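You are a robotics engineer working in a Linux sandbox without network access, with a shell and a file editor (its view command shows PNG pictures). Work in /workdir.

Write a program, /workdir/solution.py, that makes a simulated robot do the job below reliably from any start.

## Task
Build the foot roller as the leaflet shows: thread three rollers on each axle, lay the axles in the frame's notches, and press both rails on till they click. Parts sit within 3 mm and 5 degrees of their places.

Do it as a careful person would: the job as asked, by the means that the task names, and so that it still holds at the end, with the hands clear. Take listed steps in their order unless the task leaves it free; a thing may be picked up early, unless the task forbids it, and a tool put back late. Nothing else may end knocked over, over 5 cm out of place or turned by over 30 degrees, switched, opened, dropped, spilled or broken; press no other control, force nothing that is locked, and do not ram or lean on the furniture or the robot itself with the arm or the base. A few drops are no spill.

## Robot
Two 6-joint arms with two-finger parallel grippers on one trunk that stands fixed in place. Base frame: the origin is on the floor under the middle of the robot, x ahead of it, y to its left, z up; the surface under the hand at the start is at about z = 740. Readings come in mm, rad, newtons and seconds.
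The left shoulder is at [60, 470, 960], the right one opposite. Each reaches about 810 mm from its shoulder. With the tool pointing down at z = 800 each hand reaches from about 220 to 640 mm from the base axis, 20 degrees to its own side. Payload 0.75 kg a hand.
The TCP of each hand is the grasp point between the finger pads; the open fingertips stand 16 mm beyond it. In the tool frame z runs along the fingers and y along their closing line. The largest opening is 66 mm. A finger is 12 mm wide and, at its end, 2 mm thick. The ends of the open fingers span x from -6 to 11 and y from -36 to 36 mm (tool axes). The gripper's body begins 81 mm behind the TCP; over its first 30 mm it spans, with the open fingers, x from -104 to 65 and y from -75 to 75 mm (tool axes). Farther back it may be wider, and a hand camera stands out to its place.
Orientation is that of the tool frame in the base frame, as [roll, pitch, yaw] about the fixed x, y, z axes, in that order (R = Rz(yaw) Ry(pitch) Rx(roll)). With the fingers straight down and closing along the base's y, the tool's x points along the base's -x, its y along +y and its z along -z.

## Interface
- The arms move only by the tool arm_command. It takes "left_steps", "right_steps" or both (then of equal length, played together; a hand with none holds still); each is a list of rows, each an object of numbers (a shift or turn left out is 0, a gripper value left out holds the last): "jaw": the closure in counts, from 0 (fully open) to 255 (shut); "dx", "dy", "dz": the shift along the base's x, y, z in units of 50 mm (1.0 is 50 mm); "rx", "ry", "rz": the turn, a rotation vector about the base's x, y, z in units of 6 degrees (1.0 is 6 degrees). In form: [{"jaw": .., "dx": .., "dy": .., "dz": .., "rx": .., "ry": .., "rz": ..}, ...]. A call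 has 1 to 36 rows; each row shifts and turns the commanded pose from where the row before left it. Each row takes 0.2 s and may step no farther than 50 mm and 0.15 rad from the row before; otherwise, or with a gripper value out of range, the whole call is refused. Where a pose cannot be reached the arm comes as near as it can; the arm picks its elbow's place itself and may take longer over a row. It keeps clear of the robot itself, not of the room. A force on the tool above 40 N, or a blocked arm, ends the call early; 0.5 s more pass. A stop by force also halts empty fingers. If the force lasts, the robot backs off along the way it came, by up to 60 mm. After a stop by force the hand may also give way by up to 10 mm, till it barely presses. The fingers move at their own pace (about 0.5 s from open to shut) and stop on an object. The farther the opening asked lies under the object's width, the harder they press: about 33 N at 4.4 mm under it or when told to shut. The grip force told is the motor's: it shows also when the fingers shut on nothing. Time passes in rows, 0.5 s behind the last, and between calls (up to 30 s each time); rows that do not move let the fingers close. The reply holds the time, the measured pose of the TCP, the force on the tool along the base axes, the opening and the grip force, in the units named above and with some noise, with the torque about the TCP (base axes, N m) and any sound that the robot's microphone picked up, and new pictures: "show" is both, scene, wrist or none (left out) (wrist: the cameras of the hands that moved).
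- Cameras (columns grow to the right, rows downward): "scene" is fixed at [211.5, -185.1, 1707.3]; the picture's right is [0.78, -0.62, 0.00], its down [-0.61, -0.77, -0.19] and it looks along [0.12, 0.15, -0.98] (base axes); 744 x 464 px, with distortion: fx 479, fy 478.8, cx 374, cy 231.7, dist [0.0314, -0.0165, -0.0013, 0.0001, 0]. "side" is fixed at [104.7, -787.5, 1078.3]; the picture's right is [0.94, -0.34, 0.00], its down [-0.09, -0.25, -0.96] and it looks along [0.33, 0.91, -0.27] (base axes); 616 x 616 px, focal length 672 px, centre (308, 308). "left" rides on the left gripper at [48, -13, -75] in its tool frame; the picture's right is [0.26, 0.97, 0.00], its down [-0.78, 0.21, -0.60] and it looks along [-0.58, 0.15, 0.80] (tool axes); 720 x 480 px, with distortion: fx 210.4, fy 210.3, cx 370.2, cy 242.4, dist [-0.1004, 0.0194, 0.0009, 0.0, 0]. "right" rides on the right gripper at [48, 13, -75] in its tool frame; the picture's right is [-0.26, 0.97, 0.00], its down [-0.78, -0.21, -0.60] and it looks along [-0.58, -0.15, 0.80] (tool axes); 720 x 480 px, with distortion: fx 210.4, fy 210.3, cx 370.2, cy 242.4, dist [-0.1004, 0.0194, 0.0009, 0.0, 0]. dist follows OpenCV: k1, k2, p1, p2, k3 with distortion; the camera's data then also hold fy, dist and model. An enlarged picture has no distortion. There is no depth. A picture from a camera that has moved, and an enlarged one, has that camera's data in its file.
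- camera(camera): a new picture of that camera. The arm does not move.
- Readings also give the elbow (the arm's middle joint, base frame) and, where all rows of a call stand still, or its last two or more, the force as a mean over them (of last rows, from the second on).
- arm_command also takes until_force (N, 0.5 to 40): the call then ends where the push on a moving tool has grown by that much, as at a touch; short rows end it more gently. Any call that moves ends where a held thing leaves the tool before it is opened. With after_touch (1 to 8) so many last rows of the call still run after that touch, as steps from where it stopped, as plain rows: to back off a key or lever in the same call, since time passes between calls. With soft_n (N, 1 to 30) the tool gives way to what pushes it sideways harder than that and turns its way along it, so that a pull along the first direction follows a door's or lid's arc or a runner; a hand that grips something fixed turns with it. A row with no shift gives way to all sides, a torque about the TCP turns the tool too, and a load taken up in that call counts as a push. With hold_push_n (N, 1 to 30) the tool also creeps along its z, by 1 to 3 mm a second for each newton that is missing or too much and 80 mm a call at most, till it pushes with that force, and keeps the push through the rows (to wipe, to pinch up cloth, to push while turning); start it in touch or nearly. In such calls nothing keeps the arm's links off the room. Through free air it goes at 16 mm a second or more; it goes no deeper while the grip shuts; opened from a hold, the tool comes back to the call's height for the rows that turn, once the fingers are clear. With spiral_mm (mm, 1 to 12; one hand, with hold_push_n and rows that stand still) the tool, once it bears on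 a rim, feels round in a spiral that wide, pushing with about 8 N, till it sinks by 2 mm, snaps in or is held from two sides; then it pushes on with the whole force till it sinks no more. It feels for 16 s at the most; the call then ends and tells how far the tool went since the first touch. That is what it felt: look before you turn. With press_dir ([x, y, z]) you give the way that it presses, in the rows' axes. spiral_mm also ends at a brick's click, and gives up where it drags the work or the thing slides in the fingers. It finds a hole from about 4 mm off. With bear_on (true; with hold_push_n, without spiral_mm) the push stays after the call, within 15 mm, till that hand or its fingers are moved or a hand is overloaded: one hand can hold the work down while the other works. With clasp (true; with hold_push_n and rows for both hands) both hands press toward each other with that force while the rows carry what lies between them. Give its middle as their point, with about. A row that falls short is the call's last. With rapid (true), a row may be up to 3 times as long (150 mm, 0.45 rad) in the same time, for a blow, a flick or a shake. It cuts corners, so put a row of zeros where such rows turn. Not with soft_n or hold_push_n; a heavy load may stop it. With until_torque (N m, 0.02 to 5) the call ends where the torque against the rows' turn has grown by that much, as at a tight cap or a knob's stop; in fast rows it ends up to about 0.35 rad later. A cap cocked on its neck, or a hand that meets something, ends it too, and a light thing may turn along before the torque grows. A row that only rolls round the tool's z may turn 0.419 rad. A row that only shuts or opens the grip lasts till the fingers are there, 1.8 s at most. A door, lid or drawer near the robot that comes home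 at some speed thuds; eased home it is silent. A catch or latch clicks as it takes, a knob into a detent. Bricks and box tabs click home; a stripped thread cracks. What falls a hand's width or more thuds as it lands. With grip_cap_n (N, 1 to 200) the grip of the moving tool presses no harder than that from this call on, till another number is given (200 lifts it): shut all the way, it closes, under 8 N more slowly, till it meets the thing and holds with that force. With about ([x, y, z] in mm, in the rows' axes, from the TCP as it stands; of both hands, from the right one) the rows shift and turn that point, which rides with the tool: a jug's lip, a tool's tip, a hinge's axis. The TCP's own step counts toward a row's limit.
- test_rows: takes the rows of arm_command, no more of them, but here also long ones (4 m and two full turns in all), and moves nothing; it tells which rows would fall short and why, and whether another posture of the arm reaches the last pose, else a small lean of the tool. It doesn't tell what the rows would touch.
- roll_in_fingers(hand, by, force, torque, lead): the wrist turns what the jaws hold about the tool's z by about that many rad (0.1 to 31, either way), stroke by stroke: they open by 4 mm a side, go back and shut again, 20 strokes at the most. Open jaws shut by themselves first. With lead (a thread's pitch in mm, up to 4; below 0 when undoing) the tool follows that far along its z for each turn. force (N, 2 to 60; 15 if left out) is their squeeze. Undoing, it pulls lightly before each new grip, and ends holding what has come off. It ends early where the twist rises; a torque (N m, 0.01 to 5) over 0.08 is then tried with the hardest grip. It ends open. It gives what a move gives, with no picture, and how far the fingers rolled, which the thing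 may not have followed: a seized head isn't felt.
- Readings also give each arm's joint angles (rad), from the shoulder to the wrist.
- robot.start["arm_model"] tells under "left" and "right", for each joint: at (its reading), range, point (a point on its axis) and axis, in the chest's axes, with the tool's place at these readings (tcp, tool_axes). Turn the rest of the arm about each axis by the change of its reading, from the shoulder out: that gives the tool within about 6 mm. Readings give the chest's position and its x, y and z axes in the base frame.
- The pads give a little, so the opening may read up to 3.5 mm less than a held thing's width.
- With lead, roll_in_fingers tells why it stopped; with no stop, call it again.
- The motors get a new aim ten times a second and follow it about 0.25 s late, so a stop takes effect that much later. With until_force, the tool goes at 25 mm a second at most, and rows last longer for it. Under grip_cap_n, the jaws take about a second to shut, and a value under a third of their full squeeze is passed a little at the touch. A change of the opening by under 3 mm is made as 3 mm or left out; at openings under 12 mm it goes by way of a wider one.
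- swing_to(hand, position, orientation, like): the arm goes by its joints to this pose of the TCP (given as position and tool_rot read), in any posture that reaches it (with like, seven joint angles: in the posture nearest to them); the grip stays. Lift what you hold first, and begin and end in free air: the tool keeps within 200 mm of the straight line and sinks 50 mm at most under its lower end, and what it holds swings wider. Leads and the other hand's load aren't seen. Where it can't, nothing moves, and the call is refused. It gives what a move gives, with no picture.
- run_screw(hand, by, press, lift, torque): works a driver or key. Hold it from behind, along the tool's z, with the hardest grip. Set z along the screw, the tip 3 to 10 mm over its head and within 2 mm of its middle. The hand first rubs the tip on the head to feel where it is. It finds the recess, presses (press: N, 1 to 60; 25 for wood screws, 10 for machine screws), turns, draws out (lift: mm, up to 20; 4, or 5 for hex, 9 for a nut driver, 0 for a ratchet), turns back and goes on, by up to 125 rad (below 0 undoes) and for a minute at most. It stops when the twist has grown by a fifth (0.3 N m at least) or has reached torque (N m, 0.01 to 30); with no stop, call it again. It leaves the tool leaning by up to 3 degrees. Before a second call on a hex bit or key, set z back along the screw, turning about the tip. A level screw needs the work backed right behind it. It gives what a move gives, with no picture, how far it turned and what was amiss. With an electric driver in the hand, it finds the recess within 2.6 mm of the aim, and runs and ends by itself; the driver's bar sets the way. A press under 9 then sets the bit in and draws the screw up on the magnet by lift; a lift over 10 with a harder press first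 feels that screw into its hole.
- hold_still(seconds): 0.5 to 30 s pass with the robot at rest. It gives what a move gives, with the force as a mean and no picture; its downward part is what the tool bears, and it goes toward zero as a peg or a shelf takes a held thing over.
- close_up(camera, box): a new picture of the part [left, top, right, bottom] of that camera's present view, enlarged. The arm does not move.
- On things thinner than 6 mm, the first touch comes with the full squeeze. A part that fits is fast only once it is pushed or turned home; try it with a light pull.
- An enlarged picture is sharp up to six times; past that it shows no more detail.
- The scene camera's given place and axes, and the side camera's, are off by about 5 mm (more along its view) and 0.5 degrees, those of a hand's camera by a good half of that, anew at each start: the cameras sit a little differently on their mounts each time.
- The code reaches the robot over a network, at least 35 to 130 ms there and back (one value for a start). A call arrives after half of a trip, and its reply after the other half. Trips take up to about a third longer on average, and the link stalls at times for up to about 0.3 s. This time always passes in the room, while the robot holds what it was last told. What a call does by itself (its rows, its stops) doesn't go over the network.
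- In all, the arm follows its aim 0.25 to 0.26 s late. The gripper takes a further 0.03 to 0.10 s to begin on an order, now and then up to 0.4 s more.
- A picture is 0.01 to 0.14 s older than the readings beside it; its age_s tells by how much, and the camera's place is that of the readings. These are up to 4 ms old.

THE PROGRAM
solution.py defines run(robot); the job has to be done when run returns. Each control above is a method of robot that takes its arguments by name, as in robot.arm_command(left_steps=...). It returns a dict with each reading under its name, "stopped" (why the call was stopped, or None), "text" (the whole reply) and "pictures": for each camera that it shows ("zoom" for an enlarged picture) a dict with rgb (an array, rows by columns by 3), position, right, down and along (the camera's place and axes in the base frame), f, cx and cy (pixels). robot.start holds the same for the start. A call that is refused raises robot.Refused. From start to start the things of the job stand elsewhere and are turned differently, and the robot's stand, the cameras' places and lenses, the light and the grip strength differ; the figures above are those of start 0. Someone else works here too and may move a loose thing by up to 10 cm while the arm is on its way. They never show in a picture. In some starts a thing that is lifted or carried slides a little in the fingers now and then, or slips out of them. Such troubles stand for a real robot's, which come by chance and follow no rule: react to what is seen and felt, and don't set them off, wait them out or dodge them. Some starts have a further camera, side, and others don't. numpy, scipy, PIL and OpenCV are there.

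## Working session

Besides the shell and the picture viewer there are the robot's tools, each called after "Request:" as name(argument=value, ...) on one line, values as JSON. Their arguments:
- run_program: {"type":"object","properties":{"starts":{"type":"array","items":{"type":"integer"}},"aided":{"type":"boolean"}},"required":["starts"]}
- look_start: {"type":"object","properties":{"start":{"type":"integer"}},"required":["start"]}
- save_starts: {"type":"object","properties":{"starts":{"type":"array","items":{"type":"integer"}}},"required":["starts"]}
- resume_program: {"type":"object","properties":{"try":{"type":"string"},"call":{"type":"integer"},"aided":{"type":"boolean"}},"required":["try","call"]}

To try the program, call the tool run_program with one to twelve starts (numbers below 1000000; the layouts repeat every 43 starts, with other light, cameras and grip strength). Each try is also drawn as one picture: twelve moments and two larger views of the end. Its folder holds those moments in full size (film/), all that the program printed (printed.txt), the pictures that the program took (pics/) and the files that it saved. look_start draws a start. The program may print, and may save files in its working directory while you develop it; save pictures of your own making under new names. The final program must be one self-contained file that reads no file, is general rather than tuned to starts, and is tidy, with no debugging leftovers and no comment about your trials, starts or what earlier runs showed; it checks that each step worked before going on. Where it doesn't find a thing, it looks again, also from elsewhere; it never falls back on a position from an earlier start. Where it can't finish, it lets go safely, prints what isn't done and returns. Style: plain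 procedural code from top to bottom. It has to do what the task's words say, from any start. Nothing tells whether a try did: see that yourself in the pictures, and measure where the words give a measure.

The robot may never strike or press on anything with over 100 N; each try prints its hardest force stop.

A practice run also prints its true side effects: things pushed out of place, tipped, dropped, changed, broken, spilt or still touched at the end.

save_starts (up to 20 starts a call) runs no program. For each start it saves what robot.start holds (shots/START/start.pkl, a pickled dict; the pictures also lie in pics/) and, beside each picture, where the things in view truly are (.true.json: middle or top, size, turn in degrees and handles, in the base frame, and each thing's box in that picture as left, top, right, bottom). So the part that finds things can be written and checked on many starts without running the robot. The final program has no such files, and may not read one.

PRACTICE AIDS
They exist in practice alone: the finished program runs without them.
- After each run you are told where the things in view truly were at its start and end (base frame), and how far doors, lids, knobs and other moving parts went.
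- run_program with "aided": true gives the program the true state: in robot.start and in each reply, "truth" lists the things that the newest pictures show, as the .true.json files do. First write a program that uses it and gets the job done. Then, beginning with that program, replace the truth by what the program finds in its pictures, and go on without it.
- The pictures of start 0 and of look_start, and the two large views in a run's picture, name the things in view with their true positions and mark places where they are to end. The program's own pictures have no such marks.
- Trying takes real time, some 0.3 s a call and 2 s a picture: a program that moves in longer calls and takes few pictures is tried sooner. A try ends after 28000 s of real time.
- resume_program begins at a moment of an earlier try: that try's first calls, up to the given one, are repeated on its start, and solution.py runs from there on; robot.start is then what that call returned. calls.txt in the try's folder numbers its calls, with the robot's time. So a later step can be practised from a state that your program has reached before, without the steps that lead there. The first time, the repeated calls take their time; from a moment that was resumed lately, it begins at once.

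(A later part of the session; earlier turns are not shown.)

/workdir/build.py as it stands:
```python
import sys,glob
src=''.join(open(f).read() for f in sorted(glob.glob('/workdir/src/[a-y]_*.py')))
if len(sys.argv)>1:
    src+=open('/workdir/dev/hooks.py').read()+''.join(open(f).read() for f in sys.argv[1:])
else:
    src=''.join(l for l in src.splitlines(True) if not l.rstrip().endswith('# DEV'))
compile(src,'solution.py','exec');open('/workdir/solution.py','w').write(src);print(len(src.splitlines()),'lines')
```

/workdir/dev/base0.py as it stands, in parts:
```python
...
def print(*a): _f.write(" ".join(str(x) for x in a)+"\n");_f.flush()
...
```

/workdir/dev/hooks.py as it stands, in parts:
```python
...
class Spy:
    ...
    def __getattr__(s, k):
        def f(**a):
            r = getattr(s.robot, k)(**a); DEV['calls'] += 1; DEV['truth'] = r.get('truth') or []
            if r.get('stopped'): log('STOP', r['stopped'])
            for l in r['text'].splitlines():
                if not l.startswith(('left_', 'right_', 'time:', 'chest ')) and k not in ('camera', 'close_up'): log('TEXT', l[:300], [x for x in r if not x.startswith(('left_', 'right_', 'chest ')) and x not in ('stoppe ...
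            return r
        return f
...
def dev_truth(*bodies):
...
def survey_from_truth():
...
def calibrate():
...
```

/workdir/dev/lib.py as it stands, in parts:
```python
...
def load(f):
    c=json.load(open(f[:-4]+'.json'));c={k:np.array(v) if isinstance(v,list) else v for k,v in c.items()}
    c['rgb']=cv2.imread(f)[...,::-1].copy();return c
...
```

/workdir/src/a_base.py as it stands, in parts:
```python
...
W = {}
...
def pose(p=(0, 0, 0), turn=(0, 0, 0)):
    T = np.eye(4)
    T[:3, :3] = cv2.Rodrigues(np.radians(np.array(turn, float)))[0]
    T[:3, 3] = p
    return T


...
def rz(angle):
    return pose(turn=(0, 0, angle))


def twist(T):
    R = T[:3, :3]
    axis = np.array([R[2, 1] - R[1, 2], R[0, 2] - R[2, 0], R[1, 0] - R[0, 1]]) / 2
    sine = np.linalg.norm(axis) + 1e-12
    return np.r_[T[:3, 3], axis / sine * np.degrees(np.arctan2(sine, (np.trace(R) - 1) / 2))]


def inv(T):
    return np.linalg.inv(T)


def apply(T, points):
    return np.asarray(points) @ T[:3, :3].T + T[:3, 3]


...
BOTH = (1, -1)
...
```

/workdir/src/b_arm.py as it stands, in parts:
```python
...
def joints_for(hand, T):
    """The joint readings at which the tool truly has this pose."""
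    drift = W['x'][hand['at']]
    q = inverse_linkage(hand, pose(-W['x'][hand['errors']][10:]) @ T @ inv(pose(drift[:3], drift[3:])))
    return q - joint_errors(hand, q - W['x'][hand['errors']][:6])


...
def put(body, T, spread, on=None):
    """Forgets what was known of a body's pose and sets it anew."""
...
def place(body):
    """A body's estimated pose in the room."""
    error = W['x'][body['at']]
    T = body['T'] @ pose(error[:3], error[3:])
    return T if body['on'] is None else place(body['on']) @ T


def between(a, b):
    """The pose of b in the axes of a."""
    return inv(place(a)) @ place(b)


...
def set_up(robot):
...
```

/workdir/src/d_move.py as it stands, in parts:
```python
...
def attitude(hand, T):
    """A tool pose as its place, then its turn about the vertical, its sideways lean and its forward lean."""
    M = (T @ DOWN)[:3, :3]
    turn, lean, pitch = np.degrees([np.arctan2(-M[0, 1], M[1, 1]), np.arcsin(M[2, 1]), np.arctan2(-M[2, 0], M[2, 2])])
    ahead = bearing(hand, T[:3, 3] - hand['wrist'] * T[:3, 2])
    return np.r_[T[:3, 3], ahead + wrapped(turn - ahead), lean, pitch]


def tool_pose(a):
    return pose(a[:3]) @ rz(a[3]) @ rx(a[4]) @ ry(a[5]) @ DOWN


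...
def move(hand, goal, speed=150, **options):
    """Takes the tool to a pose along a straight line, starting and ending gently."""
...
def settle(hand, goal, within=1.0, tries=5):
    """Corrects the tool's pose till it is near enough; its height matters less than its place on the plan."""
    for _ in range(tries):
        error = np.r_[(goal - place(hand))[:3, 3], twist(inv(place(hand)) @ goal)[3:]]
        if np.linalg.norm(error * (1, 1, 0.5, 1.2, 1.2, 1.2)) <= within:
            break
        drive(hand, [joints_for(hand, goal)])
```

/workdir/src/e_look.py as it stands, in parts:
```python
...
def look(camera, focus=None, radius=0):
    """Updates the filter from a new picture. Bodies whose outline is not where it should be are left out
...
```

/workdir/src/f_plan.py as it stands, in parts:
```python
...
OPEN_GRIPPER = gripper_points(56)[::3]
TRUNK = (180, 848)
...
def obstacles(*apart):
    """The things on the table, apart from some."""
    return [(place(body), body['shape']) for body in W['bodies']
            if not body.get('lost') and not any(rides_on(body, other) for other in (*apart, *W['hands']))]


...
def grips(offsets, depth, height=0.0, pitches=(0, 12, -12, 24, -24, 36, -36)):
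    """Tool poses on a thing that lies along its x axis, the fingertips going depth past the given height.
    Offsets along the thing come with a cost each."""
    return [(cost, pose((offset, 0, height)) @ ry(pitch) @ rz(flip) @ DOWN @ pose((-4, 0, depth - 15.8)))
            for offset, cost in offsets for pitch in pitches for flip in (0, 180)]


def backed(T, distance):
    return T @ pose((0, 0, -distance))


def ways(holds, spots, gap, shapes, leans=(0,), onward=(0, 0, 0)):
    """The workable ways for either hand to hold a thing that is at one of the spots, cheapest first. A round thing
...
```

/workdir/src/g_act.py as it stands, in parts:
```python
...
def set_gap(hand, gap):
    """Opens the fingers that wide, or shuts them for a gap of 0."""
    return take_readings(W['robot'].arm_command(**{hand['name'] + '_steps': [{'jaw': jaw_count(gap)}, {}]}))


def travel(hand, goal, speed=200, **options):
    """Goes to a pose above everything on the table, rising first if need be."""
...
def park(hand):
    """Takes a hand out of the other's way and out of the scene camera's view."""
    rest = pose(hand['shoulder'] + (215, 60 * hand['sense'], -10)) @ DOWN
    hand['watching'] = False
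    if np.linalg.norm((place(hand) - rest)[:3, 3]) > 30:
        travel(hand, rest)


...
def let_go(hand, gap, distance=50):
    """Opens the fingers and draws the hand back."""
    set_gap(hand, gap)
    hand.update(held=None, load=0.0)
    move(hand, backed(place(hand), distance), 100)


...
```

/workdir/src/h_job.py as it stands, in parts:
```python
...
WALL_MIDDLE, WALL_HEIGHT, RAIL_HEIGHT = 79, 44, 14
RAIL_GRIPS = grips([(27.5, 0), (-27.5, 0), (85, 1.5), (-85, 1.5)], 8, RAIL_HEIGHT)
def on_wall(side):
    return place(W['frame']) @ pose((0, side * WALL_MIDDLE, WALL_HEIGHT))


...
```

```bash
cd /workdir; ls runs/024_start0; grep -v "look\|HELD" runs/024_start0/out.txt | sed -n '/CKPT threaded/,$p' | cut -c1-260
```

```text
calls.txt
ck_cal_25.pkl
ck_laid_511.pkl
ck_sorted_171.pkl
ck_threaded_406.pkl
drives.pkl
film
film.png
look001.jpg
look002.jpg
look003.jpg
look004.jpg
look005.jpg
look006.jpg
look007.jpg
look008.jpg
look009.jpg
look010.jpg
look011.jpg
look012.jpg
look013.jpg
look014.jpg
look015.jpg
look016.jpg
look017.jpg
look018.jpg
look019.jpg
look020.jpg
look021.jpg
look022.jpg
look023.jpg
look024.jpg
look025.jpg
look026.jpg
look027.jpg
look028.jpg
look029.jpg
look030.jpg
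look031.jpg
look032.jpg
look033.jpg
look034.jpg
look035.jpg
look036.jpg
look037.jpg
look038.jpg
look039.jpg
look040.jpg
look041.jpg
look042.jpg
look043.jpg
look044.jpg
look045.jpg
look046.jpg
look047.jpg
look048.jpg
look049.jpg
look050.jpg
look051.jpg
look052.jpg
look053.jpg
look054.jpg
look055.jpg
look056.jpg
look057.jpg
look058.jpg
look059.jpg
look060.jpg
look061.jpg
look062.jpg
look063.jpg
look064.jpg
look065.jpg
look066.jpg
look067.jpg
look068.jpg
look069.jpg
look070.jpg
look071.jpg
look072.jpg
look073.jpg
look074.jpg
look075.jpg
look076.jpg
look077.jpg
look078.jpg
look079.jpg
look080.jpg
look081.jpg
look082.jpg
look083.jpg
look084.jpg
look085.jpg
look086.jpg
look087.jpg
look088.jpg
look089.jpg
look090.jpg
look091.jpg
look092.jpg
look093.jpg
look094.jpg
look095.jpg
look096.jpg
look097.jpg
look098.jpg
look099.jpg
look100.jpg
look101.jpg
look102.jpg
look103.jpg
look104.jpg
look105.jpg
look106.jpg
look107.jpg
look108.jpg
look109.jpg
look110.jpg
look111.jpg
look112.jpg
look113.jpg
look114.jpg
look115.jpg
look116.jpg
look117.jpg
look118.jpg
look119.jpg
look120.jpg
look121.jpg
look122.jpg
look123.jpg
look124.jpg
look125.jpg
look126.jpg
look127.jpg
look128.jpg
look129.jpg
look130.jpg
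look131.jpg
look132.jpg
look133.jpg
look134.jpg
look135.jpg
look136.jpg
look137.jpg
look138.jpg
look139.jpg
look140.jpg
look141.jpg
look142.jpg
look143.jpg
look144.jpg
look145.jpg
look146.jpg
look147.jpg
look148.jpg
look149.jpg
look150.jpg
look151.jpg
look152.jpg
look153.jpg
look154.jpg
look155.jpg
look156.jpg
look157.jpg
out.txt
pics
printed.txt
solution.py
406 CKPT threaded
406 PLAN axle cost 4.0 take left[478. 155. 777. 0. 0. -24.] off 0 put left[ 438. -124. 786. -3. -36. -24.] off 0
407 TEXT left joints allow a turn about the tool's z of: [4.189, -1.745] ["left joints allow a turn about the tool's z of"]
408 TEXT left joints allow a turn about the tool's z of: [4.189, -1.92] ["left joints allow a turn about the tool's z of"]
410 TEXT left joints allow a turn about the tool's z of: [4.189, -1.92] ["left joints allow a turn about the tool's z of"]
411 TEXT left joints allow a turn about the tool's z of: [4.189, -1.92] ["left joints allow a turn about the tool's z of"]
413 TEXT left joints allow a turn about the tool's z of: [4.189, -1.92] ["left joints allow a turn about the tool's z of"]
414 TEXT left joints allow a turn about the tool's z of: [4.189, -1.92] ["left joints allow a turn about the tool's z of"]
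415 TEXT left joints allow a turn about the tool's z of: [4.189, -1.92] ["left joints allow a turn about the tool's z of"]
415 grasp left axle miss [ 0.4 0.2 -0.6] gap 38.9
416 TEXT left joints allow a turn about the tool's z of: [4.014, -1.92] ["left joints allow a turn about the tool's z of"]
417 TEXT left joints allow a turn about the tool's z of: [4.189, -1.92] ["left joints allow a turn about the tool's z of"]
417 post [ 452.3 -232.3 867.4 92.1 0. -38. ] 3.3
418 TEXT right joints allow a turn about the tool's z of: [4.887, -1.047] ["right joints allow a turn about the tool's z of"]
422 TEXT left joints allow a turn about the tool's z of: [4.189, -1.92] ["left joints allow a turn about the tool's z of"]
423 TEXT left joints allow a turn about the tool's z of: [4.189, -1.92] ["left joints allow a turn about the tool's z of"]
427 TEXT left joints allow a turn about the tool's z of: [4.189, -1.92] ["left joints allow a turn about the tool's z of"]
427 over 30 [ 0.6 0. -0.1 -0.1 0. 0.1]
427 TRUE axle [437.0, -129.0, 810.0] -93.0 90 est-true [ 0.7 -0.7 -0.8] hd -3.1 pitch -0.2
428 TEXT left joints allow a turn about the tool's z of: [4.189, -1.92] ["left joints allow a turn about the tool's z of"]
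429 TEXT left joints allow a turn about the tool's z of: [4.189, -1.92] ["left joints allow a turn about the tool's z of"]
430 TEXT left joints allow a turn about the tool's z of: [4.189, -1.92] ["left joints allow a turn about the tool's z of"]
431 TEXT left joints allow a turn about the tool's z of: [4.189, -1.92] ["left joints allow a turn about the tool's z of"]
435 TEXT left joints allow a turn about the tool's z of: [4.189, -1.92] ["left joints allow a turn about the tool's z of"]
435 over 13 [-0.3 0.2 -0.4 -0. 0. 0.3]
435 TRUE axle [436.0, -130.0, 792.0] -93.0 90 est-true [ 0.8 0.3 -0.2] hd -3.0 pitch -0.4
435 TRUE ribbed [390.0, -128.0, 791.0] -93.0 90 est-true [-0.4 0.7 1. ] hd -2.9 pitch -0.4
435 TRUE knobbly [436.0, -130.0, 792.0] -93.0 90 est-true [-0.4 0.4 -0. ] hd -3.0 pitch -0.4
435 TRUE ribbed [482.0, -133.0, 791.0] -93.0 90 est-true [-0.6 1. 0.5] hd -2.9 pitch -0.4
435 TRUE frame [440.0, -75.0, 766.0] -93.0 0 est-true [0.2 0.3 0.4] hd -93.2 pitch -0.1
436 TEXT left joints allow a turn about the tool's z of: [4.189, -1.92] ["left joints allow a turn about the tool's z of"]
436 down [ 1.4 -4.1 3.1 -0.3 -0.4 -0.6]
436 TRUE axle [438.0, -131.0, 784.0] -93.0 90 est-true [ 0.5 -0.2 0.2] hd -3.4 pitch 0.5
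437 TEXT left joints allow a turn about the tool's z of: [4.189, -1.92] ["left joints allow a turn about the tool's z of"]
438 TEXT left joints allow a turn about the tool's z of: [4.189, -1.92] ["left joints allow a turn about the tool's z of"]
439 TRUE axle [438.0, -130.0, 779.0] -93.0 90 est-true [ 0.3 -0. -0.6] hd -3.1 pitch -0.1
439 TRUE ribbed [391.0, -128.0, 778.0] -93.0 90 est-true [0.1 0.5 0.3] hd -3.1 pitch -0.1
439 TRUE knobbly [438.0, -131.0, 778.0] -93.0 90 est-true [-1. 1.1 0.5] hd -3.1 pitch -0.1
439 TRUE ribbed [484.0, -133.0, 778.0] -93.0 90 est-true [-1.1 0.5 0.2] hd -3.1 pitch -0.1
439 TRUE frame [440.0, -75.0, 766.0] -93.0 0 est-true [0.4 0.3 0.4] hd -93.1 pitch -0.1
439 PLAN axle cost 2.5 take left[478. 85. 777. 0. 0. -12.] off 0 put left[443. -70. 786. -3. -36. -12.] off 0
440 TEXT right joints allow a turn about the tool's z of: [2.793, -3.316] ["right joints allow a turn about the tool's z of"]
441 TEXT left joints allow a turn about the tool's z of: [3.84, -2.094] ["left joints allow a turn about the tool's z of"]
443 TEXT left joints allow a turn about the tool's z of: [3.84, -2.094] ["left joints allow a turn about the tool's z of"]
444 TEXT left joints allow a turn about the tool's z of: [3.84, -2.094] ["left joints allow a turn about the tool's z of"]
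446 TEXT left joints allow a turn about the tool's z of: [3.84, -2.094] ["left joints allow a turn about the tool's z of"]
447 TEXT left joints allow a turn about the tool's z of: [3.84, -2.094] ["left joints allow a turn about the tool's z of"]
448 TEXT left joints allow a turn about the tool's z of: [3.84, -2.094] ["left joints allow a turn about the tool's z of"]
449 TEXT left joints allow a turn about the tool's z of: [3.84, -2.094] ["left joints allow a turn about the tool's z of"]
450 TEXT left joints allow a turn about the tool's z of: [3.84, -2.094] ["left joints allow a turn about the tool's z of"]
451 TEXT left joints allow a turn about the tool's z of: [3.84, -2.094] ["left joints allow a turn about the tool's z of"]
452 TEXT left joints allow a turn about the tool's z of: [3.84, -2.094] ["left joints allow a turn about the tool's z of"]
452 grasp left axle miss [-0.1 -0.7 -0.4] gap 38.9
453 TEXT left joints allow a turn about the tool's z of: [3.84, -2.094] ["left joints allow a turn about the tool's z of"]
454 TEXT left joints allow a turn about the tool's z of: [3.665, -2.443] ["left joints allow a turn about the tool's z of"]
454 post [ 462.8 -176.4 867.4 96.1 0. -38. ] 3.3
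455 TEXT right joints allow a turn about the tool's z of: [4.712, -1.222] ["right joints allow a turn about the tool's z of"]
459 TEXT left joints allow a turn about the tool's z of: [3.665, -2.443] ["left joints allow a turn about the tool's z of"]
463 TEXT left joints allow a turn about the tool's z of: [3.665, -2.443] ["left joints allow a turn about the tool's z of"]
464 TEXT left joints allow a turn about the tool's z of: [3.665, -2.443] ["left joints allow a turn about the tool's z of"]
465 TEXT left joints allow a turn about the tool's z of: [3.665, -2.443] ["left joints allow a turn about the tool's z of"]
466 TEXT left joints allow a turn about the tool's z of: [3.665, -2.443] ["left joints allow a turn about the tool's z of"]
467 TEXT left joints allow a turn about the tool's z of: [3.665, -2.443] ["left joints allow a turn about the tool's z of"]
467 over 30 [-1.3 -0.2 0.2 0.2 0.3 -0.2]
467 TRUE axle [439.0, -75.0, 810.0] -94.0 90 est-true [-0.1 0.2 -0.3] hd -3.5 pitch -0.3
468 TEXT left joints allow a turn about the tool's z of: [3.491, -2.443] ["left joints allow a turn about the tool's z of"]
469 TEXT left joints allow a turn about the tool's z of: [3.491, -2.443] ["left joints allow a turn about the tool's z of"]
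470 TEXT left joints allow a turn about the tool's z of: [3.491, -2.443] ["left joints allow a turn about the tool's z of"]
474 TEXT left joints allow a turn about the tool's z of: [3.491, -2.443] ["left joints allow a turn about the tool's z of"]
475 TEXT left joints allow a turn about the tool's z of: [3.491, -2.443] ["left joints allow a turn about the tool's z of"]
475 over 13 [-0. 0.3 -0.4 -0.1 -0.1 0.2]
475 TRUE axle [441.0, -75.0, 792.0] -93.0 90 est-true [-0.8 0.1 -0.1] hd -2.9 pitch -0.2
475 TRUE smooth [440.0, -75.0, 793.0] -93.0 90 est-true [ 0.3 0.3 -0.8] hd -2.9 pitch -0.2
475 TRUE knobbly [394.0, -72.0, 791.0] -93.0 90 est-true [ 0.2 -0.5 0.9] hd -2.9 pitch -0.2
475 TRUE knobbly [486.0, -77.0, 791.0] -93.0 90 est-true [ 0. -0.3 0.4] hd -2.9 pitch -0.3
475 TRUE frame [440.0, -75.0, 766.0] -93.0 0 est-true [0.2 0.1 0.4] hd -93.2 pitch -0.0
476 TEXT left joints allow a turn about the tool's z of: [3.491, -2.443] ["left joints allow a turn about the tool's z of"]
476 down [-0.4 -1.1 0.7 -0.1 -0.1 -0.3]
476 TRUE axle [440.0, -75.0, 780.0] -93.0 90 est-true [-0.2 -0.3 0.5] hd -3.3 pitch 0.0
477 TEXT left joints allow a turn about the tool's z of: [3.491, -2.443] ["left joints allow a turn about the tool's z of"]
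478 TEXT left joints allow a turn about the tool's z of: [3.491, -2.618] ["left joints allow a turn about the tool's z of"]
479 TRUE axle [440.0, -75.0, 779.0] -93.0 90 est-true [ 0. -0.3 -0.7] hd -3.4 pitch -0.5
479 TRUE smooth [440.0, -75.0, 778.0] -93.0 90 est-true [ 0.1 -0.1 0.6] hd -3.4 pitch -0.5
479 TRUE knobbly [394.0, -73.0, 778.0] -93.0 90 est-true [-0. 0.4 0.5] hd -3.4 pitch -0.5
479 TRUE knobbly [486.0, -78.0, 778.0] -93.0 90 est-true [-0.2 -0.2 -0.3] hd -3.4 pitch -0.5
479 TRUE frame [440.0, -75.0, 766.0] -93.0 0 est-true [0.2 0. 0.4] hd -93.2 pitch -0.0
479 PLAN axle cost 1.9 take left[479. 225. 776. -0. 0. -12.] off 0 put left[446. -17. 787. -3. -24. -12.] off 0
480 TEXT right joints allow a turn about the tool's z of: [2.793, -3.142] ["right joints allow a turn about the tool's z of"]
481 TEXT left joints allow a turn about the tool's z of: [3.491, -2.443] ["left joints allow a turn about the tool's z of"]
482 TEXT left joints allow a turn about the tool's z of: [3.665, -2.269] ["left joints allow a turn about the tool's z of"]
484 TEXT left joints allow a turn about the tool's z of: [3.665, -2.269] ["left joints allow a turn about the tool's z of"]
485 TEXT left joints allow a turn about the tool's z of: [3.665, -2.269] ["left joints allow a turn about the tool's z of"]
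487 TEXT left joints allow a turn about the tool's z of: [3.665, -2.269] ["left joints allow a turn about the tool's z of"]
488 TEXT left joints allow a turn about the tool's z of: [3.665, -2.269] ["left joints allow a turn about the tool's z of"]
489 TEXT left joints allow a turn about the tool's z of: [3.665, -2.269] ["left joints allow a turn about the tool's z of"]
489 grasp left axle miss [-0.8 0.5 -0.3] gap 38.9
490 TEXT left joints allow a turn about the tool's z of: [3.665, -2.269] ["left joints allow a turn about the tool's z of"]
491 TEXT left joints allow a turn about the tool's z of: [3.665, -2.269] ["left joints allow a turn about the tool's z of"]
491 post [ 471.8 -119.9 867.5 99.6 0. -38. ] 3.3
492 TEXT right joints allow a turn about the tool's z of: [4.712, -1.396] ["right joints allow a turn about the tool's z of"]
496 TEXT left joints allow a turn about the tool's z of: [3.665, -2.269] ["left joints allow a turn about the tool's z of"]
497 TEXT left joints allow a turn about the tool's z of: [3.665, -2.269] ["left joints allow a turn about the tool's z of"]
498 TEXT left joints allow a turn about the tool's z of: [3.665, -2.269] ["left joints allow a turn about the tool's z of"]
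502 TEXT left joints allow a turn about the tool's z of: [3.665, -2.269] ["left joints allow a turn about the tool's z of"]
502 over 30 [-0.3 0.6 -0.5 0. 0.1 0.1]
502 TRUE axle [442.0, -20.0, 809.0] -94.0 90 est-true [ 0.9 0.4 -0.3] hd -3.1 pitch -0.4
503 TEXT left joints allow a turn about the tool's z of: [3.665, -2.269] ["left joints allow a turn about the tool's z of"]
504 TEXT left joints allow a turn about the tool's z of: [3.665, -2.269] ["left joints allow a turn about the tool's z of"]
507 over 13 [-0.1 -0.9 0.8 0.1 0.2 0. ]
507 TRUE axle [442.0, -20.0, 794.0] -94.0 90 est-true [ 1.1 -0.4 -0.5] hd -3.2 pitch -0.4
507 TRUE knobbly [442.0, -20.0, 795.0] -93.0 90 est-true [-0.1 -0.3 -1.3] hd -3.2 pitch -0.4
507 TRUE ribbed [489.0, -23.0, 793.0] -93.0 90 est-true [-1. 0.1 0. ] hd -3.2 pitch -0.4
507 TRUE ribbed [396.0, -18.0, 794.0] -93.0 90 est-true [ 0.1 0.2 -0.2] hd -3.2 pitch -0.4
507 TRUE frame [440.0, -75.0, 766.0] -93.0 0 est-true [0.1 0.2 0.4] hd -93.1 pitch -0.0
508 TEXT left joints allow a turn about the tool's z of: [3.665, -2.269] ["left joints allow a turn about the tool's z of"]
508 down [-0.6 -0.2 0.6 -0.1 0.1 0.1]
508 TRUE axle [442.0, -20.0, 780.0] -94.0 90 est-true [0.6 0.2 0.1] hd -3.1 pitch -0.4
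509 TEXT left joints allow a turn about the tool's z of: [3.665, -2.269] ["left joints allow a turn about the tool's z of"]
510 TEXT left joints allow a turn about the tool's z of: [3.665, -2.269] ["left joints allow a turn about the tool's z of"]
511 TRUE axle [442.0, -19.0, 779.0] -93.0 90 est-true [ 0. -0.2 -0.7] hd -3.1 pitch 0.1
511 TRUE knobbly [441.0, -19.0, 778.0] -93.0 90 est-true [-0.3 -0. 0.5] hd -3.1 pitch 0.1
511 TRUE ribbed [488.0, -22.0, 778.0] -93.0 90 est-true [-1. 0.3 0.3] hd -3.1 pitch 0.1
511 TRUE ribbed [395.0, -17.0, 778.0] -93.0 90 est-true [0. 0.3 0.1] hd -3.1 pitch 0.2
511 TRUE frame [440.0, -75.0, 766.0] -93.0 0 est-true [-0.1 0. 0.4] hd -93.2 pitch -0.0
511 CKPT laid
511 PLAN rail cost 1.3 take right[ 301. -157. 762. 85. 0. -0.] off -28 put right[360. -94. 806. 87. 0. -0.] off -28
512 TEXT left joints allow a turn about the tool's z of: [3.316, -2.793] ["left joints allow a turn about the tool's z of"]
513 TEXT right joints allow a turn about the tool's z of: [3.665, -2.443] ["right joints allow a turn about the tool's z of"]
514 TEXT right joints allow a turn about the tool's z of: [3.665, -2.443] ["right joints allow a turn about the tool's z of"]
516 TEXT right joints allow a turn about the tool's z of: [3.665, -2.443] ["right joints allow a turn about the tool's z of"]
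518 TEXT right joints allow a turn about the tool's z of: [3.665, -2.443] ["right joints allow a turn about the tool's z of"]
519 TEXT right joints allow a turn about the tool's z of: [3.491, -2.443] ["right joints allow a turn about the tool's z of"]
520 TEXT right joints allow a turn about the tool's z of: [3.491, -2.443] ["right joints allow a turn about the tool's z of"]
520 grasp right rail miss [-0.4 -0.2 -1. ] gap 15.1
521 TEXT right joints allow a turn about the tool's z of: [3.491, -2.443] ["right joints allow a turn about the tool's z of"]
522 TEXT right joints allow a turn about the tool's z of: [3.491, -2.443] ["right joints allow a turn about the tool's z of"]
523 TEXT right joints allow a turn about the tool's z of: [3.665, -2.443] ["right joints allow a turn about the tool's z of"]
523 post [204.9 -27.4 909.4 -10.9 0. -38. ] 3.6
524 TEXT left joints allow a turn about the tool's z of: [4.712, -1.396] ["left joints allow a turn about the tool's z of"]
528 TEXT right joints allow a turn about the tool's z of: [3.665, -2.269] ["right joints allow a turn about the tool's z of"]
532 TEXT right joints allow a turn about the tool's z of: [3.665, -2.443] ["right joints allow a turn about the tool's z of"]
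532 over 24 [ 0.3 0. -0.2 0.1 0. 0.1]
532 TRUE rail [361.0, -70.0, 815.0] 87.0 1 est-true [ 0.3 -0.3 0.4] hd 86.9 pitch 0.0
533 TEXT right joints allow a turn about the tool's z of: [3.665, -2.443] ["right joints allow a turn about the tool's z of"]
537 TEXT right joints allow a turn about the tool's z of: [3.665, -2.443] ["right joints allow a turn about the tool's z of"]
538 TEXT right joints allow a turn about the tool's z of: [3.665, -2.443] ["right joints allow a turn about the tool's z of"]
539 TEXT right joints allow a turn about the tool's z of: [3.665, -2.269] ["right joints allow a turn about the tool's z of"]
540 TEXT right joints allow a turn about the tool's z of: [3.665, -2.443] ["right joints allow a turn about the tool's z of"]
540 over 12 [-0.7 0.1 -0.2 -0.1 0.1 0.1]
540 TRUE rail [361.0, -71.0, 804.0] 87.0 1 est-true [ 0.2 -0.3 -0.6] hd 86.9 pitch -0.1
541 TEXT right joints allow a turn about the tool's z of: [3.665, -2.443] ["right joints allow a turn about the tool's z of"]
541 down 7 [ 0.7 -0.4 7.6 0. -0.2 -0.4] [-7.4 -9.6 3.1]
542 TEXT right joints allow a turn about the tool's z of: [3.665, -2.269] ["right joints allow a turn about the tool's z of"]
542 down 4 [-0.3 -0.1 3.1 -0.2 0.1 0.3] [1.8 2.7 3.9]
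543 TEXT right joints allow a turn about the tool's z of: [3.665, -2.269] ["right joints allow a turn about the tool's z of"]
543 down 1 [-0.1 -0.4 1.9 0. -0.2 0. ] [-8.1 -9.7 3.2]
544 TEXT right joints allow a turn about the tool's z of: [3.665, -2.443] ["right joints allow a turn about the tool's z of"]
545 TEXT right joints allow a turn about the tool's z of: [3.665, -2.443] ["right joints allow a turn about the tool's z of"]
547 TRUE rail [361.0, -70.0, 793.0] 87.0 0 est-true [ 0.2 -0.9 -0.1] hd 86.6 pitch 0.1
547 TRUE frame [440.0, -75.0, 766.0] -93.0 0 est-true [-0.1 0. 0.3] hd -93.2 pitch -0.1
548 TEXT left joints allow a turn about the tool's z of: [3.316, -2.793] ["left joints allow a turn about the tool's z of"]
549 TEXT right joints allow a turn about the tool's z of: [2.967, -2.967] ["right joints allow a turn about the tool's z of"]
551 TEXT right joints allow a turn about the tool's z of: [2.967, -2.967] ["right joints allow a turn about the tool's z of"]
552 TEXT right joints allow a turn about the tool's z of: [2.967, -2.967] ["right joints allow a turn about the tool's z of"]
552 press 0 8 [ 0.7 -0.7 14.3] [ 0.2 1.7 11.6]
552 TRUE rail [361.0, -70.0, 793.0] 87.0 0 est-true [ 0.4 -0.9 -0.2] hd 86.7 pitch 0.1
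552 TRUE frame [440.0, -75.0, 766.0] -93.0 0 est-true [-0.1 0.1 0.3] hd -93.2 pitch -0.1
553 TEXT right joints allow a turn about the tool's z of: [2.967, -2.967] ["right joints allow a turn about the tool's z of"]
553 press 0 15 [ 0.9 -0.9 14.2] [-1. -1.4 18.2]
553 TRUE rail [362.0, -70.0, 793.0] 87.0 0 est-true [-0.6 -0.9 -0.2] hd 86.7 pitch 0.1
553 TRUE frame [440.0, -75.0, 766.0] -93.0 0 est-true [-0.1 0.1 0.3] hd -93.2 pitch -0.1
554 TEXT right joints allow a turn about the tool's z of: [2.967, -2.967] ["right joints allow a turn about the tool's z of"]
554 press 0 22 [ 1.1 -1.1 14. ] [-4.6 -5.3 24.6]
554 TRUE rail [362.0, -70.0, 793.0] 87.0 0 est-true [-0.6 -0.9 -0.2] hd 86.7 pitch 0.1
554 TRUE frame [440.0, -75.0, 766.0] -93.0 0 est-true [-0.1 0.1 0.3] hd -93.2 pitch -0.1
555 TEXT right joints allow a turn about the tool's z of: [2.967, -2.967] ["right joints allow a turn about the tool's z of", 'heard']
555 TEXT heard: snap ["right joints allow a turn about the tool's z of", 'heard']
555 press 0 30 [ 1. -0.7 13.3] [-7.5 -9.2 33.3]
555 TRUE rail [361.0, -70.0, 792.0] 87.0 0 est-true [ 0.4 -0.9 0.8] hd 86.7 pitch 0.1
555 TRUE frame [440.0, -74.0, 766.0] -93.0 0 est-true [-0.1 -0.9 0.3] hd -93.2 pitch -0.1
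556 TEXT right joints allow a turn about the tool's z of: [2.967, -2.967] ["right joints allow a turn about the tool's z of"]
556 TRUE rail [361.0, -70.0, 792.0] 87.0 0 est-true [ 0.4 -0.9 0.8] hd 86.7 pitch 0.1
556 TRUE frame [440.0, -74.0, 766.0] -93.0 0 est-true [-0.1 -0.9 0.3] hd -93.2 pitch -0.1
557 TEXT right joints allow a turn about the tool's z of: [2.967, -2.967] ["right joints allow a turn about the tool's z of"]
559 TEXT right joints allow a turn about the tool's z of: [2.967, -2.967] ["right joints allow a turn about the tool's z of"]
560 TEXT right joints allow a turn about the tool's z of: [2.967, -2.967] ["right joints allow a turn about the tool's z of"]
561 TEXT right joints allow a turn about the tool's z of: [2.967, -2.967] ["right joints allow a turn about the tool's z of"]
562 TEXT right joints allow a turn about the tool's z of: [2.967, -2.967] ["right joints allow a turn about the tool's z of"]
562 press 70 8 [75.4 -2.7 13.7] [-4.6 -5.7 11.1]
562 TRUE rail [361.0, -70.0, 792.0] 87.0 0 est-true [ 0.4 -0.8 1. ] hd 86.8 pitch 0.1
562 TRUE frame [440.0, -74.0, 766.0] -93.0 0 est-true [ 0.1 -0.9 0.3] hd -93.3 pitch -0.1
563 TEXT right joints allow a turn about the tool's z of: [2.967, -2.967] ["right joints allow a turn about the tool's z of"]
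563 press 70 15 [75.8 -3. 13.8] [-6.1 -9.3 17.6]
563 TRUE rail [361.0, -70.0, 792.0] 86.0 0 est-true [ 0.4 -0.8 1. ] hd 86.8 pitch 0.1
563 TRUE frame [440.0, -74.0, 766.0] -93.0 0 est-true [ 0.1 -0.9 0.3] hd -93.3 pitch -0.1
564 TEXT right joints allow a turn about the tool's z of: [2.967, -2.967] ["right joints allow a turn about the tool's z of"]
564 press 70 22 [76.3 -3.3 13.8] [-5.9 -7.1 23.7]
564 TRUE rail [361.0, -69.0, 792.0] 86.0 0 est-true [ 0.4 -1.8 1. ] hd 86.8 pitch 0.1
564 TRUE frame [440.0, -74.0, 766.0] -94.0 0 est-true [ 0.1 -0.9 0.3] hd -93.3 pitch -0.1
565 STOP stopped in row 9 (right hand): the force on the tool passed its limit at 40 N (the readings are from after the stop); the commanded pose is now the measured one
565 TEXT right joints allow a turn about the tool's z of: [2.967, -2.967] ["right joints allow a turn about the tool's z of", 'stops so far', 'stopped in row 9 (right hand)']
565 TEXT stops so far: 1, the hardest at 40 N ["right joints allow a turn about the tool's z of", 'stops so far', 'stopped in row 9 (right hand)']
565 TEXT stopped in row 9 (right hand): the force on the tool passed its limit at 40 N (the readings are from after the stop); the commanded pose is now the measured one ["right joints allow a turn about the tool's z of", 'stops so far', 'stopped in row 9 (rig
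565 press 70 30 [81.6 -7.2 14.3] [-1.9 -3.9 -0.4]
565 TRUE rail [361.0, -69.0, 792.0] 86.0 0 est-true [ 0.4 -1.8 1. ] hd 86.8 pitch 0.1
565 TRUE frame [440.0, -74.0, 766.0] -94.0 0 est-true [ 0.1 -0.9 0.3] hd -93.3 pitch -0.1
566 TEXT right joints allow a turn about the tool's z of: [2.967, -2.967] ["right joints allow a turn about the tool's z of", 'stops so far']
566 TEXT stops so far: 1, the hardest at 40 N ["right joints allow a turn about the tool's z of", 'stops so far']
566 TRUE rail [361.0, -69.0, 792.0] 86.0 0 est-true [ 0.4 -1.8 1. ] hd 86.8 pitch 0.1
566 TRUE frame [440.0, -74.0, 766.0] -94.0 0 est-true [ 0.1 -0.9 0.3] hd -93.3 pitch -0.1
567 TEXT right joints allow a turn about the tool's z of: [3.142, -2.793] ["right joints allow a turn about the tool's z of", 'stops so far']
567 TEXT stops so far: 1, the hardest at 40 N ["right joints allow a turn about the tool's z of", 'stops so far']
569 TEXT right joints allow a turn about the tool's z of: [3.142, -2.793] ["right joints allow a turn about the tool's z of", 'stops so far']
569 TEXT stops so far: 1, the hardest at 40 N ["right joints allow a turn about the tool's z of", 'stops so far']
570 TEXT right joints allow a turn about the tool's z of: [3.142, -2.793] ["right joints allow a turn about the tool's z of", 'stops so far']
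570 TEXT stops so far: 1, the hardest at 40 N ["right joints allow a turn about the tool's z of", 'stops so far']
571 TEXT right joints allow a turn about the tool's z of: [3.142, -2.793] ["right joints allow a turn about the tool's z of", 'stops so far']
571 TEXT stops so far: 1, the hardest at 40 N ["right joints allow a turn about the tool's z of", 'stops so far']
572 TEXT right joints allow a turn about the tool's z of: [3.142, -2.793] ["right joints allow a turn about the tool's z of", 'stops so far']
572 TEXT stops so far: 1, the hardest at 40 N ["right joints allow a turn about the tool's z of", 'stops so far']
572 press -70 8 [-67.3 -1.7 13.5] [-0.5 -0.8 10.9]
572 TRUE rail [361.0, -69.0, 792.0] 86.0 0 est-true [ 0.3 -1.7 1. ] hd 86.7 pitch 0.1
572 TRUE frame [440.0, -74.0, 766.0] -94.0 0 est-true [ 0.1 -1. 0.3] hd -93.3 pitch -0.1
573 TEXT right joints allow a turn about the tool's z of: [3.142, -2.793] ["right joints allow a turn about the tool's z of", 'stops so far']
573 TEXT stops so far: 1, the hardest at 40 N ["right joints allow a turn about the tool's z of", 'stops so far']
573 press -70 15 [-67.1 -1.9 13.4] [-2.6 -2.9 17.9]
573 TRUE rail [361.0, -68.0, 792.0] 86.0 0 est-true [ 0.3 -2.7 1. ] hd 86.7 pitch 0.1
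573 TRUE frame [440.0, -74.0, 766.0] -94.0 0 est-true [ 0.1 -1. 0.3] hd -93.3 pitch -0.1
574 TEXT right joints allow a turn about the tool's z of: [3.142, -2.793] ["right joints allow a turn about the tool's z of", 'stops so far']
574 TEXT stops so far: 1, the hardest at 40 N ["right joints allow a turn about the tool's z of", 'stops so far']
574 press -70 22 [-66.9 -2.2 13.3] [-6.3 -7.2 25.5]
574 TRUE rail [361.0, -68.0, 792.0] 86.0 0 est-true [ 0.3 -2.7 1. ] hd 86.7 pitch 0.1
574 TRUE frame [440.0, -74.0, 766.0] -94.0 0 est-true [ 0.1 -1. 0.3] hd -93.3 pitch -0.1
575 TEXT right joints allow a turn about the tool's z of: [3.142, -2.793] ["right joints allow a turn about the tool's z of", 'stops so far']
575 TEXT stops so far: 1, the hardest at 40 N ["right joints allow a turn about the tool's z of", 'stops so far']
575 press -70 30 [-66.5 -2.7 13.4] [-7.2 -7.7 35. ]
575 TRUE rail [362.0, -68.0, 792.0] 86.0 0 est-true [-0.7 -2.7 1. ] hd 86.7 pitch 0.1
575 TRUE frame [440.0, -73.0, 766.0] -94.0 0 est-true [ 0.1 -2. 0.3] hd -93.3 pitch -0.1
576 TEXT right joints allow a turn about the tool's z of: [3.142, -2.793] ["right joints allow a turn about the tool's z of", 'stops so far']
576 TEXT stops so far: 1, the hardest at 40 N ["right joints allow a turn about the tool's z of", 'stops so far']
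576 TRUE rail [362.0, -68.0, 792.0] 86.0 0 est-true [-0.7 -2.7 1. ] hd 86.7 pitch 0.1
576 TRUE frame [440.0, -73.0, 766.0] -94.0 0 est-true [ 0.1 -2. 0.3] hd -93.3 pitch -0.1
576 Traceback (most recent call last): File "solution.py", line 1188, in run try: main(Spy(robot)) ~~~~^^^^^^^^^^^^ File "solution.py", line 1220, in main fit_rails() ~~~~~~~~~^^ File "solution.py", line 1116, in fit_rails set_rail(plan) ~~~~~~~~^^^^^^ File "s
```

```bash
cd /workdir && sed -n '/CKPT threaded/,$p' runs/024_start1/out.txt | cut -c1-220
```

```text
402 CKPT threaded
402 PLAN axle cost 6.2 take left[475. 155. 777. 0. 0. -36.] off 0 put left[ 464. -130. 786. 0. -36. -36.] off 0
403 TEXT left joints allow a turn about the tool's z of: [4.189, -1.745] ["left joints allow a turn about the tool's z of"]
404 TEXT left joints allow a turn about the tool's z of: [4.538, -1.571] ["left joints allow a turn about the tool's z of"]
405 TEXT left joints allow a turn about the tool's z of: [4.538, -1.396] ["left joints allow a turn about the tool's z of"]
406 look 106 left f210 fi:32/36 fi:30/37 fr:52/59 ra:22/22 ax:7/7 ax:5/6 ax:2/2 ri:10/10 kn:14/16 ri:5/5 kn:10/10 sm:20/21 kn:29/30 ri:9/9 kn:0/1 ri:25/25
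407 TEXT left joints allow a turn about the tool's z of: [4.712, -1.396] ["left joints allow a turn about the tool's z of"]
408 TEXT left joints allow a turn about the tool's z of: [4.712, -1.396] ["left joints allow a turn about the tool's z of"]
409 look 107 left f210 fi:31/36 fi:26/37 fr:20/21 ra:7/7 ax:8/9 ax:4/7 ri:12/12 kn:1/1 ri:5/5 kn:13/15 sm:8/12 kn:37/39 ri:8/8 kn:0/1 ri:16/17
410 TEXT left joints allow a turn about the tool's z of: [4.712, -1.396] ["left joints allow a turn about the tool's z of"]
411 TEXT left joints allow a turn about the tool's z of: [4.712, -1.396] ["left joints allow a turn about the tool's z of"]
411 grasp left axle miss [ 0.1 -0.4 0.6] gap 38.9
412 STOP stopped in row 7 (left hand): the held thing left the tool; the commanded pose is now the measured one
412 TEXT left joints allow a turn about the tool's z of: [4.538, -1.571] ["left joints allow a turn about the tool's z of", 'stopped in row 7 (left hand)']
412 TEXT stopped in row 7 (left hand): the held thing left the tool; the commanded pose is now the measured one ["left joints allow a turn about the tool's z of", 'stopped in row 7 (left hand)']
412 HELD axle t 544 [40.6 4. 53. ] tilt 90 est-true [ 2.5 -3.7 58.8] pitch 0.7 gap 0.0
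412 Traceback (most recent call last): File "solution.py", line 1188, in run try: main(Spy(robot)) ~~~~^^^^^^^^^^^^ File "solution.py", line 1219, in main lay_axles(); dev_ckpt('laid') ~~~~~~~~~^^ File "solution.py", lin
```

```bash
cd /workdir && python3 - <<'E'
p='dev/hooks.py'; s=open(p).read()
i=s.index("            for l in r['text']"); j=s.index("            return r")
s=s[:i]+"            if r.get('heard'): log('HEARD', r['heard'])\n"+s[j:]
open(p,'w').write(s)
E
cat >> dev/lib.py <<'E'
def ck(path):
    w,_,_=pickle.load(open(path,'rb'));W.clear();W.update(w)
def log(*a): print(*a)
def show(w): return '%s %.1f %s off %.0f elbow %.2f'%(w['hand']['name'],w['cost'],attitude(w['hand'],w['spot']@w['grip']).round(),(w['grip']@[4,0,8,1])[0],joints_for(w['hand'],w['spot']@w['grip'])[2]-w['hand']['crank'])
E
python3 - <<'E'
exec(open('dev/lib.py').read())
ck('runs/024_start0/ck_laid_511.pkl')
for rail in W['rails']:
  print(place(rail)[:3,3])
  sh=obstacles(rail)
  for w in ways(RAIL_GRIPS,[place(rail)],34,sh)[:5]: print('  take',show(w))
for side in BOTH:
  print(on_wall(side)[:3,3])
  for w in ways(RAIL_GRIPS,[on_wall(side),on_wall(side)@rz(180)],25,sh)[:8]: print('  put',show(w))
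E
```

```text
[ 235.86 -214.16  739.96]
[ 303.48 -133.82  740.15]
  take right 0.7 [ 306. -102.  762.   85.    0.   -0.] off 28 elbow 1.51
  take right 0.7 [ 301. -157.  762.   85.    0.   -0.] off -28 elbow 1.72
  take right 0.8 [ 301. -156.  761.   85.    0.   12.] off -28 elbow 1.56
  take right 0.8 [ 307. -101.  761.   85.    0.   12.] off 27 elbow 1.31
  take right 0.9 [ 306. -104.  763.   85.    0.  -12.] off 28 elbow 1.68
[518.81 -79.44 784.1 ]
  put right 1.1 [ 517. -105.  807.   87.    0.  -12.] off 27 elbow 0.78
  put right 1.1 [ 517. -105.  807.   87.    0.  -12.] off -27 elbow 0.78
  put right 1.3 [ 517. -112.  805.  -93.   -0.   12.] off -27 elbow 0.82
  put right 1.3 [ 517. -112.  805.  -93.   -0.   12.] off 27 elbow 0.82
  put right 1.3 [ 517. -106.  807.   87.    0.  -24.] off 27 elbow 0.98
  put right 1.3 [ 517. -106.  807.   87.    0.  -24.] off -27 elbow 0.98
  put right 1.5 [ 517. -114.  804.  -93.   -0.   24.] off 27 elbow 1.01
  put right 1.5 [ 517. -114.  804.  -93.   -0.   24.] off -27 elbow 1.01
[361.06 -70.57 784.69]
  put right 0.7 [360. -94. 806.  87.   0.  -0.] off 28 elbow 1.30
  put right 0.7 [360. -94. 806.  87.   0.  -0.] off -28 elbow 1.30
  put right 0.7 [363. -39. 807.  87.   0.  -0.] off 28 elbow 1.02
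  put right 0.7 [363. -39. 807.  87.   0.  -0.] off -28 elbow 1.02
  put right 0.8 [360. -93. 805.  87.   0.  12.] off 28 elbow 1.09
  put right 0.8 [360. -93. 805.  87.   0.  12.] off -28 elbow 1.09
  put right 0.9 [363. -41. 807.  87.   0. -12.] off 28 elbow 1.25
  put right 0.9 [363. -41. 807.  87.   0. -12.] off -28 elbow 1.25
```

```bash
cd /workdir && ls runs | tail -3 && cat dev/x5.py | head -30; grep -l test_rows dev/*.py; grep -rh "fall\|short\|itself" runs/*/out.txt runs/*/printed.txt 2>/dev/null | cut -c1-300 | sort | uniq -c | sort -rn | head -5
```

```text
023_start1
024_start0
024_start1
def run(robot):
    try: main(Spy(robot))
    except Exception: log(traceback.format_exc()); print(traceback.format_exc())
def rows_to(T0, Ts):
    rows = []
    for T in Ts:
        step = np.r_[(T - T0)[:3, 3] / 50, twist(T @ inv(T0))[3:] / 6]
        rows.append(dict(zip(('dx', 'dy', 'dz', 'rx', 'ry', 'rz'), step.tolist()))); T0 = T
    return rows
def main(robot):
    set_up(robot); L, R = W['hands']
    park(L); park(R)
    T0 = linkage(L, L['aim'])[0]
    log(attitude(L, T0))
    for y in (35, 155, 300):
        for turn, pitch, z in ((0, 0, 775), (0, -20, 775), (0, 20, 775), (-90, 0, 775), (0, 0, 860)):
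            Ts = [tool_pose(np.array([300, y, 900, turn, 0, pitch]))] + [tool_pose(np.array([x, y, z, turn, 0, pitch])) for x in range(300, 90, -10)]
            r = robot.test_rows(left_steps=rows_to(T0, Ts))
            log(y, turn, pitch, z, r['text'][:330])
    log(list(r))
dev/x5.py
      1 right hand would fall short: row 3, 4, 5, 6 (row 3: joint 2 at its end (1 is at the shoulder); short by 8.0 mm and 0.017 rad; no clear posture reaches the last pose from here)
      1  16 300 -90 0 775 left hand would fall short: row 9, 10, 11, 12, 13, 14, 15, 16, 17, 18, 19, 20, 21, 22 (row 9: the arm would meet the robot's body; short by 6.0 mm and 0.0 rad; no clear posture reaches the last pose from here)
      1  15 300 0 20 775 left hand would fall short: row 14, 15, 16, 17, 18, 19, 20, 21, 22 (row 14: the arm would meet the robot's body; short by 12.0 mm and 0.0 rad; no clear posture reaches the last pose from here)
      1  14 300 0 -20 775 left hand would fall short: row 6, 7, 8, 9, 10, 11, 12, 13, 14, 15, 16, 17, 18, 19, 20, 21, 22 (row 6: the arm would meet the robot's body; short by 6.0 mm and 0.0 rad; no clear posture reaches the last pose from here)
      1  13 300 0 0 775 left hand would fall short: row 12, 13, 14, 15, 16, 17, 18, 19, 20, 21, 22 (row 12: the arm would meet the robot's body; short by 7.0 mm and 0.0 rad; no clear posture reaches the last pose from here)
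```

```bash
cd /workdir && cat > dev/x8.py <<'E'
import re
def rows_to(T0, Ts):
    rows = []
    for T in Ts:
        step = np.r_[(T - T0)[:3, 3] / 50, twist(T @ inv(T0))[3:] / 6]
        rows.append(dict(zip(('dx', 'dy', 'dz', 'rx', 'ry', 'rz'), step.tolist()))); T0 = T
    return rows
def main(robot):
    set_up(robot); L, R = W['hands']
    park(L); park(R)
    for k in range(3):
        for box in ([0, 0, 744, 464],): robot.camera(camera=('scene', 'left', 'right')[k])
    T0 = R['aim']
    for y in (-200, -400):
      for turn, lean, pitch, z in ((90, 0, 0, 762), (90, 0, 0, 770), (90, 0, 0, 780), (90, 10, 0, 762), (90, 20, 0, 762), (90, 10, 20, 762), (90, 10, -20, 762), (90, 0, 20, 762), (90, 0, -20, 762), (0, 0, 0, 762)):
        Ts = [tool_pose(np.array([300, y, 900, turn, lean, pitch]))] + [tool_pose(np.array([x, y, z, turn, lean, pitch])) for x in range(300, 130, -5)]
        r = robot.test_rows(right_steps=rows_to(T0, Ts))
        m = re.search(r'row (\d+): ([^;]*)', r['text'])
        mine = [x for x, T in zip(range(300, 130, -5), Ts[1:]) if (apply(T, OPEN_GRIPPER)[:, ::2] < TRUNK).all(1).any()]
        log(y, turn, lean, pitch, z, m and (310 - 5 * int(m.group(1)), m.group(2)[:30]), 'mine', mine[:1])
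    survey_from_truth(); calibrate()
    frame = W['frame']
    holds = grips([(0, 0), (27.5, 0), (-27.5, 0)], 14, WALL_HEIGHT)
    side = min(BOTH, key=lambda s: on_wall(s)[0, 3])
    spot = place(frame) @ pose((0, side * 79, 0))
    way = ways(holds, [spot], 40, obstacles(frame))[0]; hand = way['hand']
    travel(hand, backed(spot @ way['grip'], 60), gap=40); look(hand['camera'])
    spot = place(frame) @ pose((0, side * 79, 0))
    move(hand, spot @ way['grip'], 60); settle(hand, spot @ way['grip']); set_gap(hand, 0); log('gap', hand['gap'])
    dev_truth(frame)
    put(frame, between(hand, frame), (1, 1, 1, .5, .5, .5), hand)
    for d in (-20, -20, -22):
        move(hand, pose((d, 0, 0)) @ place(hand), 40); log(hand['force']); dev_truth(frame)
    put(frame, place(frame), (2, 2, 1, .5, .5, 1))
    let_go(hand, 40); park(hand); robot.camera(camera='scene'); dev_truth(frame)
E
python3 build.py dev/x8.py
```

```text
1244 lines
```

Request:
run_program(starts=[28], aided=true)

```text
start 28: the program ran to its end; ended at 64 s after 57 calls; force stops 0; side effects: none; picture: runs/025_start28/film.png
truly, at the start (base frame, mm): roller frame middle [566.0, -68.0, 766.0], turned -93.0 degrees; roller axle middle [520.0, -231.0, 762.0], turned -90.0 degrees; ribbed roller middle [452.0, 225.0, 768.0], turned -90.0 degrees; knobbly roller middle [452.0, 155.0, 768.0], turned -90.0 degrees; ribbed roller middle [530.0, 225.0, 768.0], turned -90.0 degrees; roller axle middle [520.0, -271.0, 762.0], turned -90.0 degrees; knobbly roller middle [530.0, 155.0, 768.0], turned -90.0 degrees; smooth roller middle [608.0, 225.0, 768.0], turned -90.0 degrees; knobbly roller middle [530.0, 85.0, 768.0], turned -90.0 degrees; roller axle middle [520.0,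 -307.0, 762.0], turned -90.0 degrees; ribbed roller middle [608.0, 155.0, 768.0], turned -90.0 degrees; knobbly roller middle [608.0, 85.0, 768.0], turned -90.0 degrees; ribbed roller middle [452.0, 85.0, 768.0], turned -90.0 degrees; keeper rail middle [352.0, 87.0, 747.0], turned -105.0 degrees; keeper rail middle [360.0, -230.0, 747.0], turned 101.0 degrees; scrap tray middle [540.0, 380.0, 755.0], turned -88.0 degrees
truly, at the end (base frame, mm): roller frame middle [506.0, -73.0, 766.0], turned -94.0 degrees; roller axle middle [520.0, -231.0, 762.0], turned -90.0 degrees; ribbed roller middle [452.0, 225.0, 768.0], turned -90.0 degrees; knobbly roller middle [452.0, 155.0, 768.0], turned -90.0 degrees; ribbed roller middle [530.0, 225.0, 768.0], turned -90.0 degrees; roller axle middle [520.0, -271.0, 762.0], turned -90.0 degrees; knobbly roller middle [530.0, 155.0, 768.0], turned -90.0 degrees; smooth roller middle [608.0, 225.0, 768.0], turned -90.0 degrees; knobbly roller middle [530.0, 85.0, 768.0], turned -90.0 degrees; roller axle middle [520.0, -307.0, 762.0], turned -90.0 degrees; ribbed roller middle [608.0, 155.0, 768.0], turned -90.0 degrees; knobbly roller middle [608.0, 85.0, 768.0], turned -90.0 degrees; ribbed roller middle [452.0, 85.0, 768.0], turned -90.0 degrees; keeper rail middle [352.0, 87.0, 747.0], turned -105.0 degrees; keeper rail middle [360.0, -230.0, 747.0], turned 101.0 degrees; star knob middle [435.0, -495.0, 750.0], turned 90.0 degrees
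```

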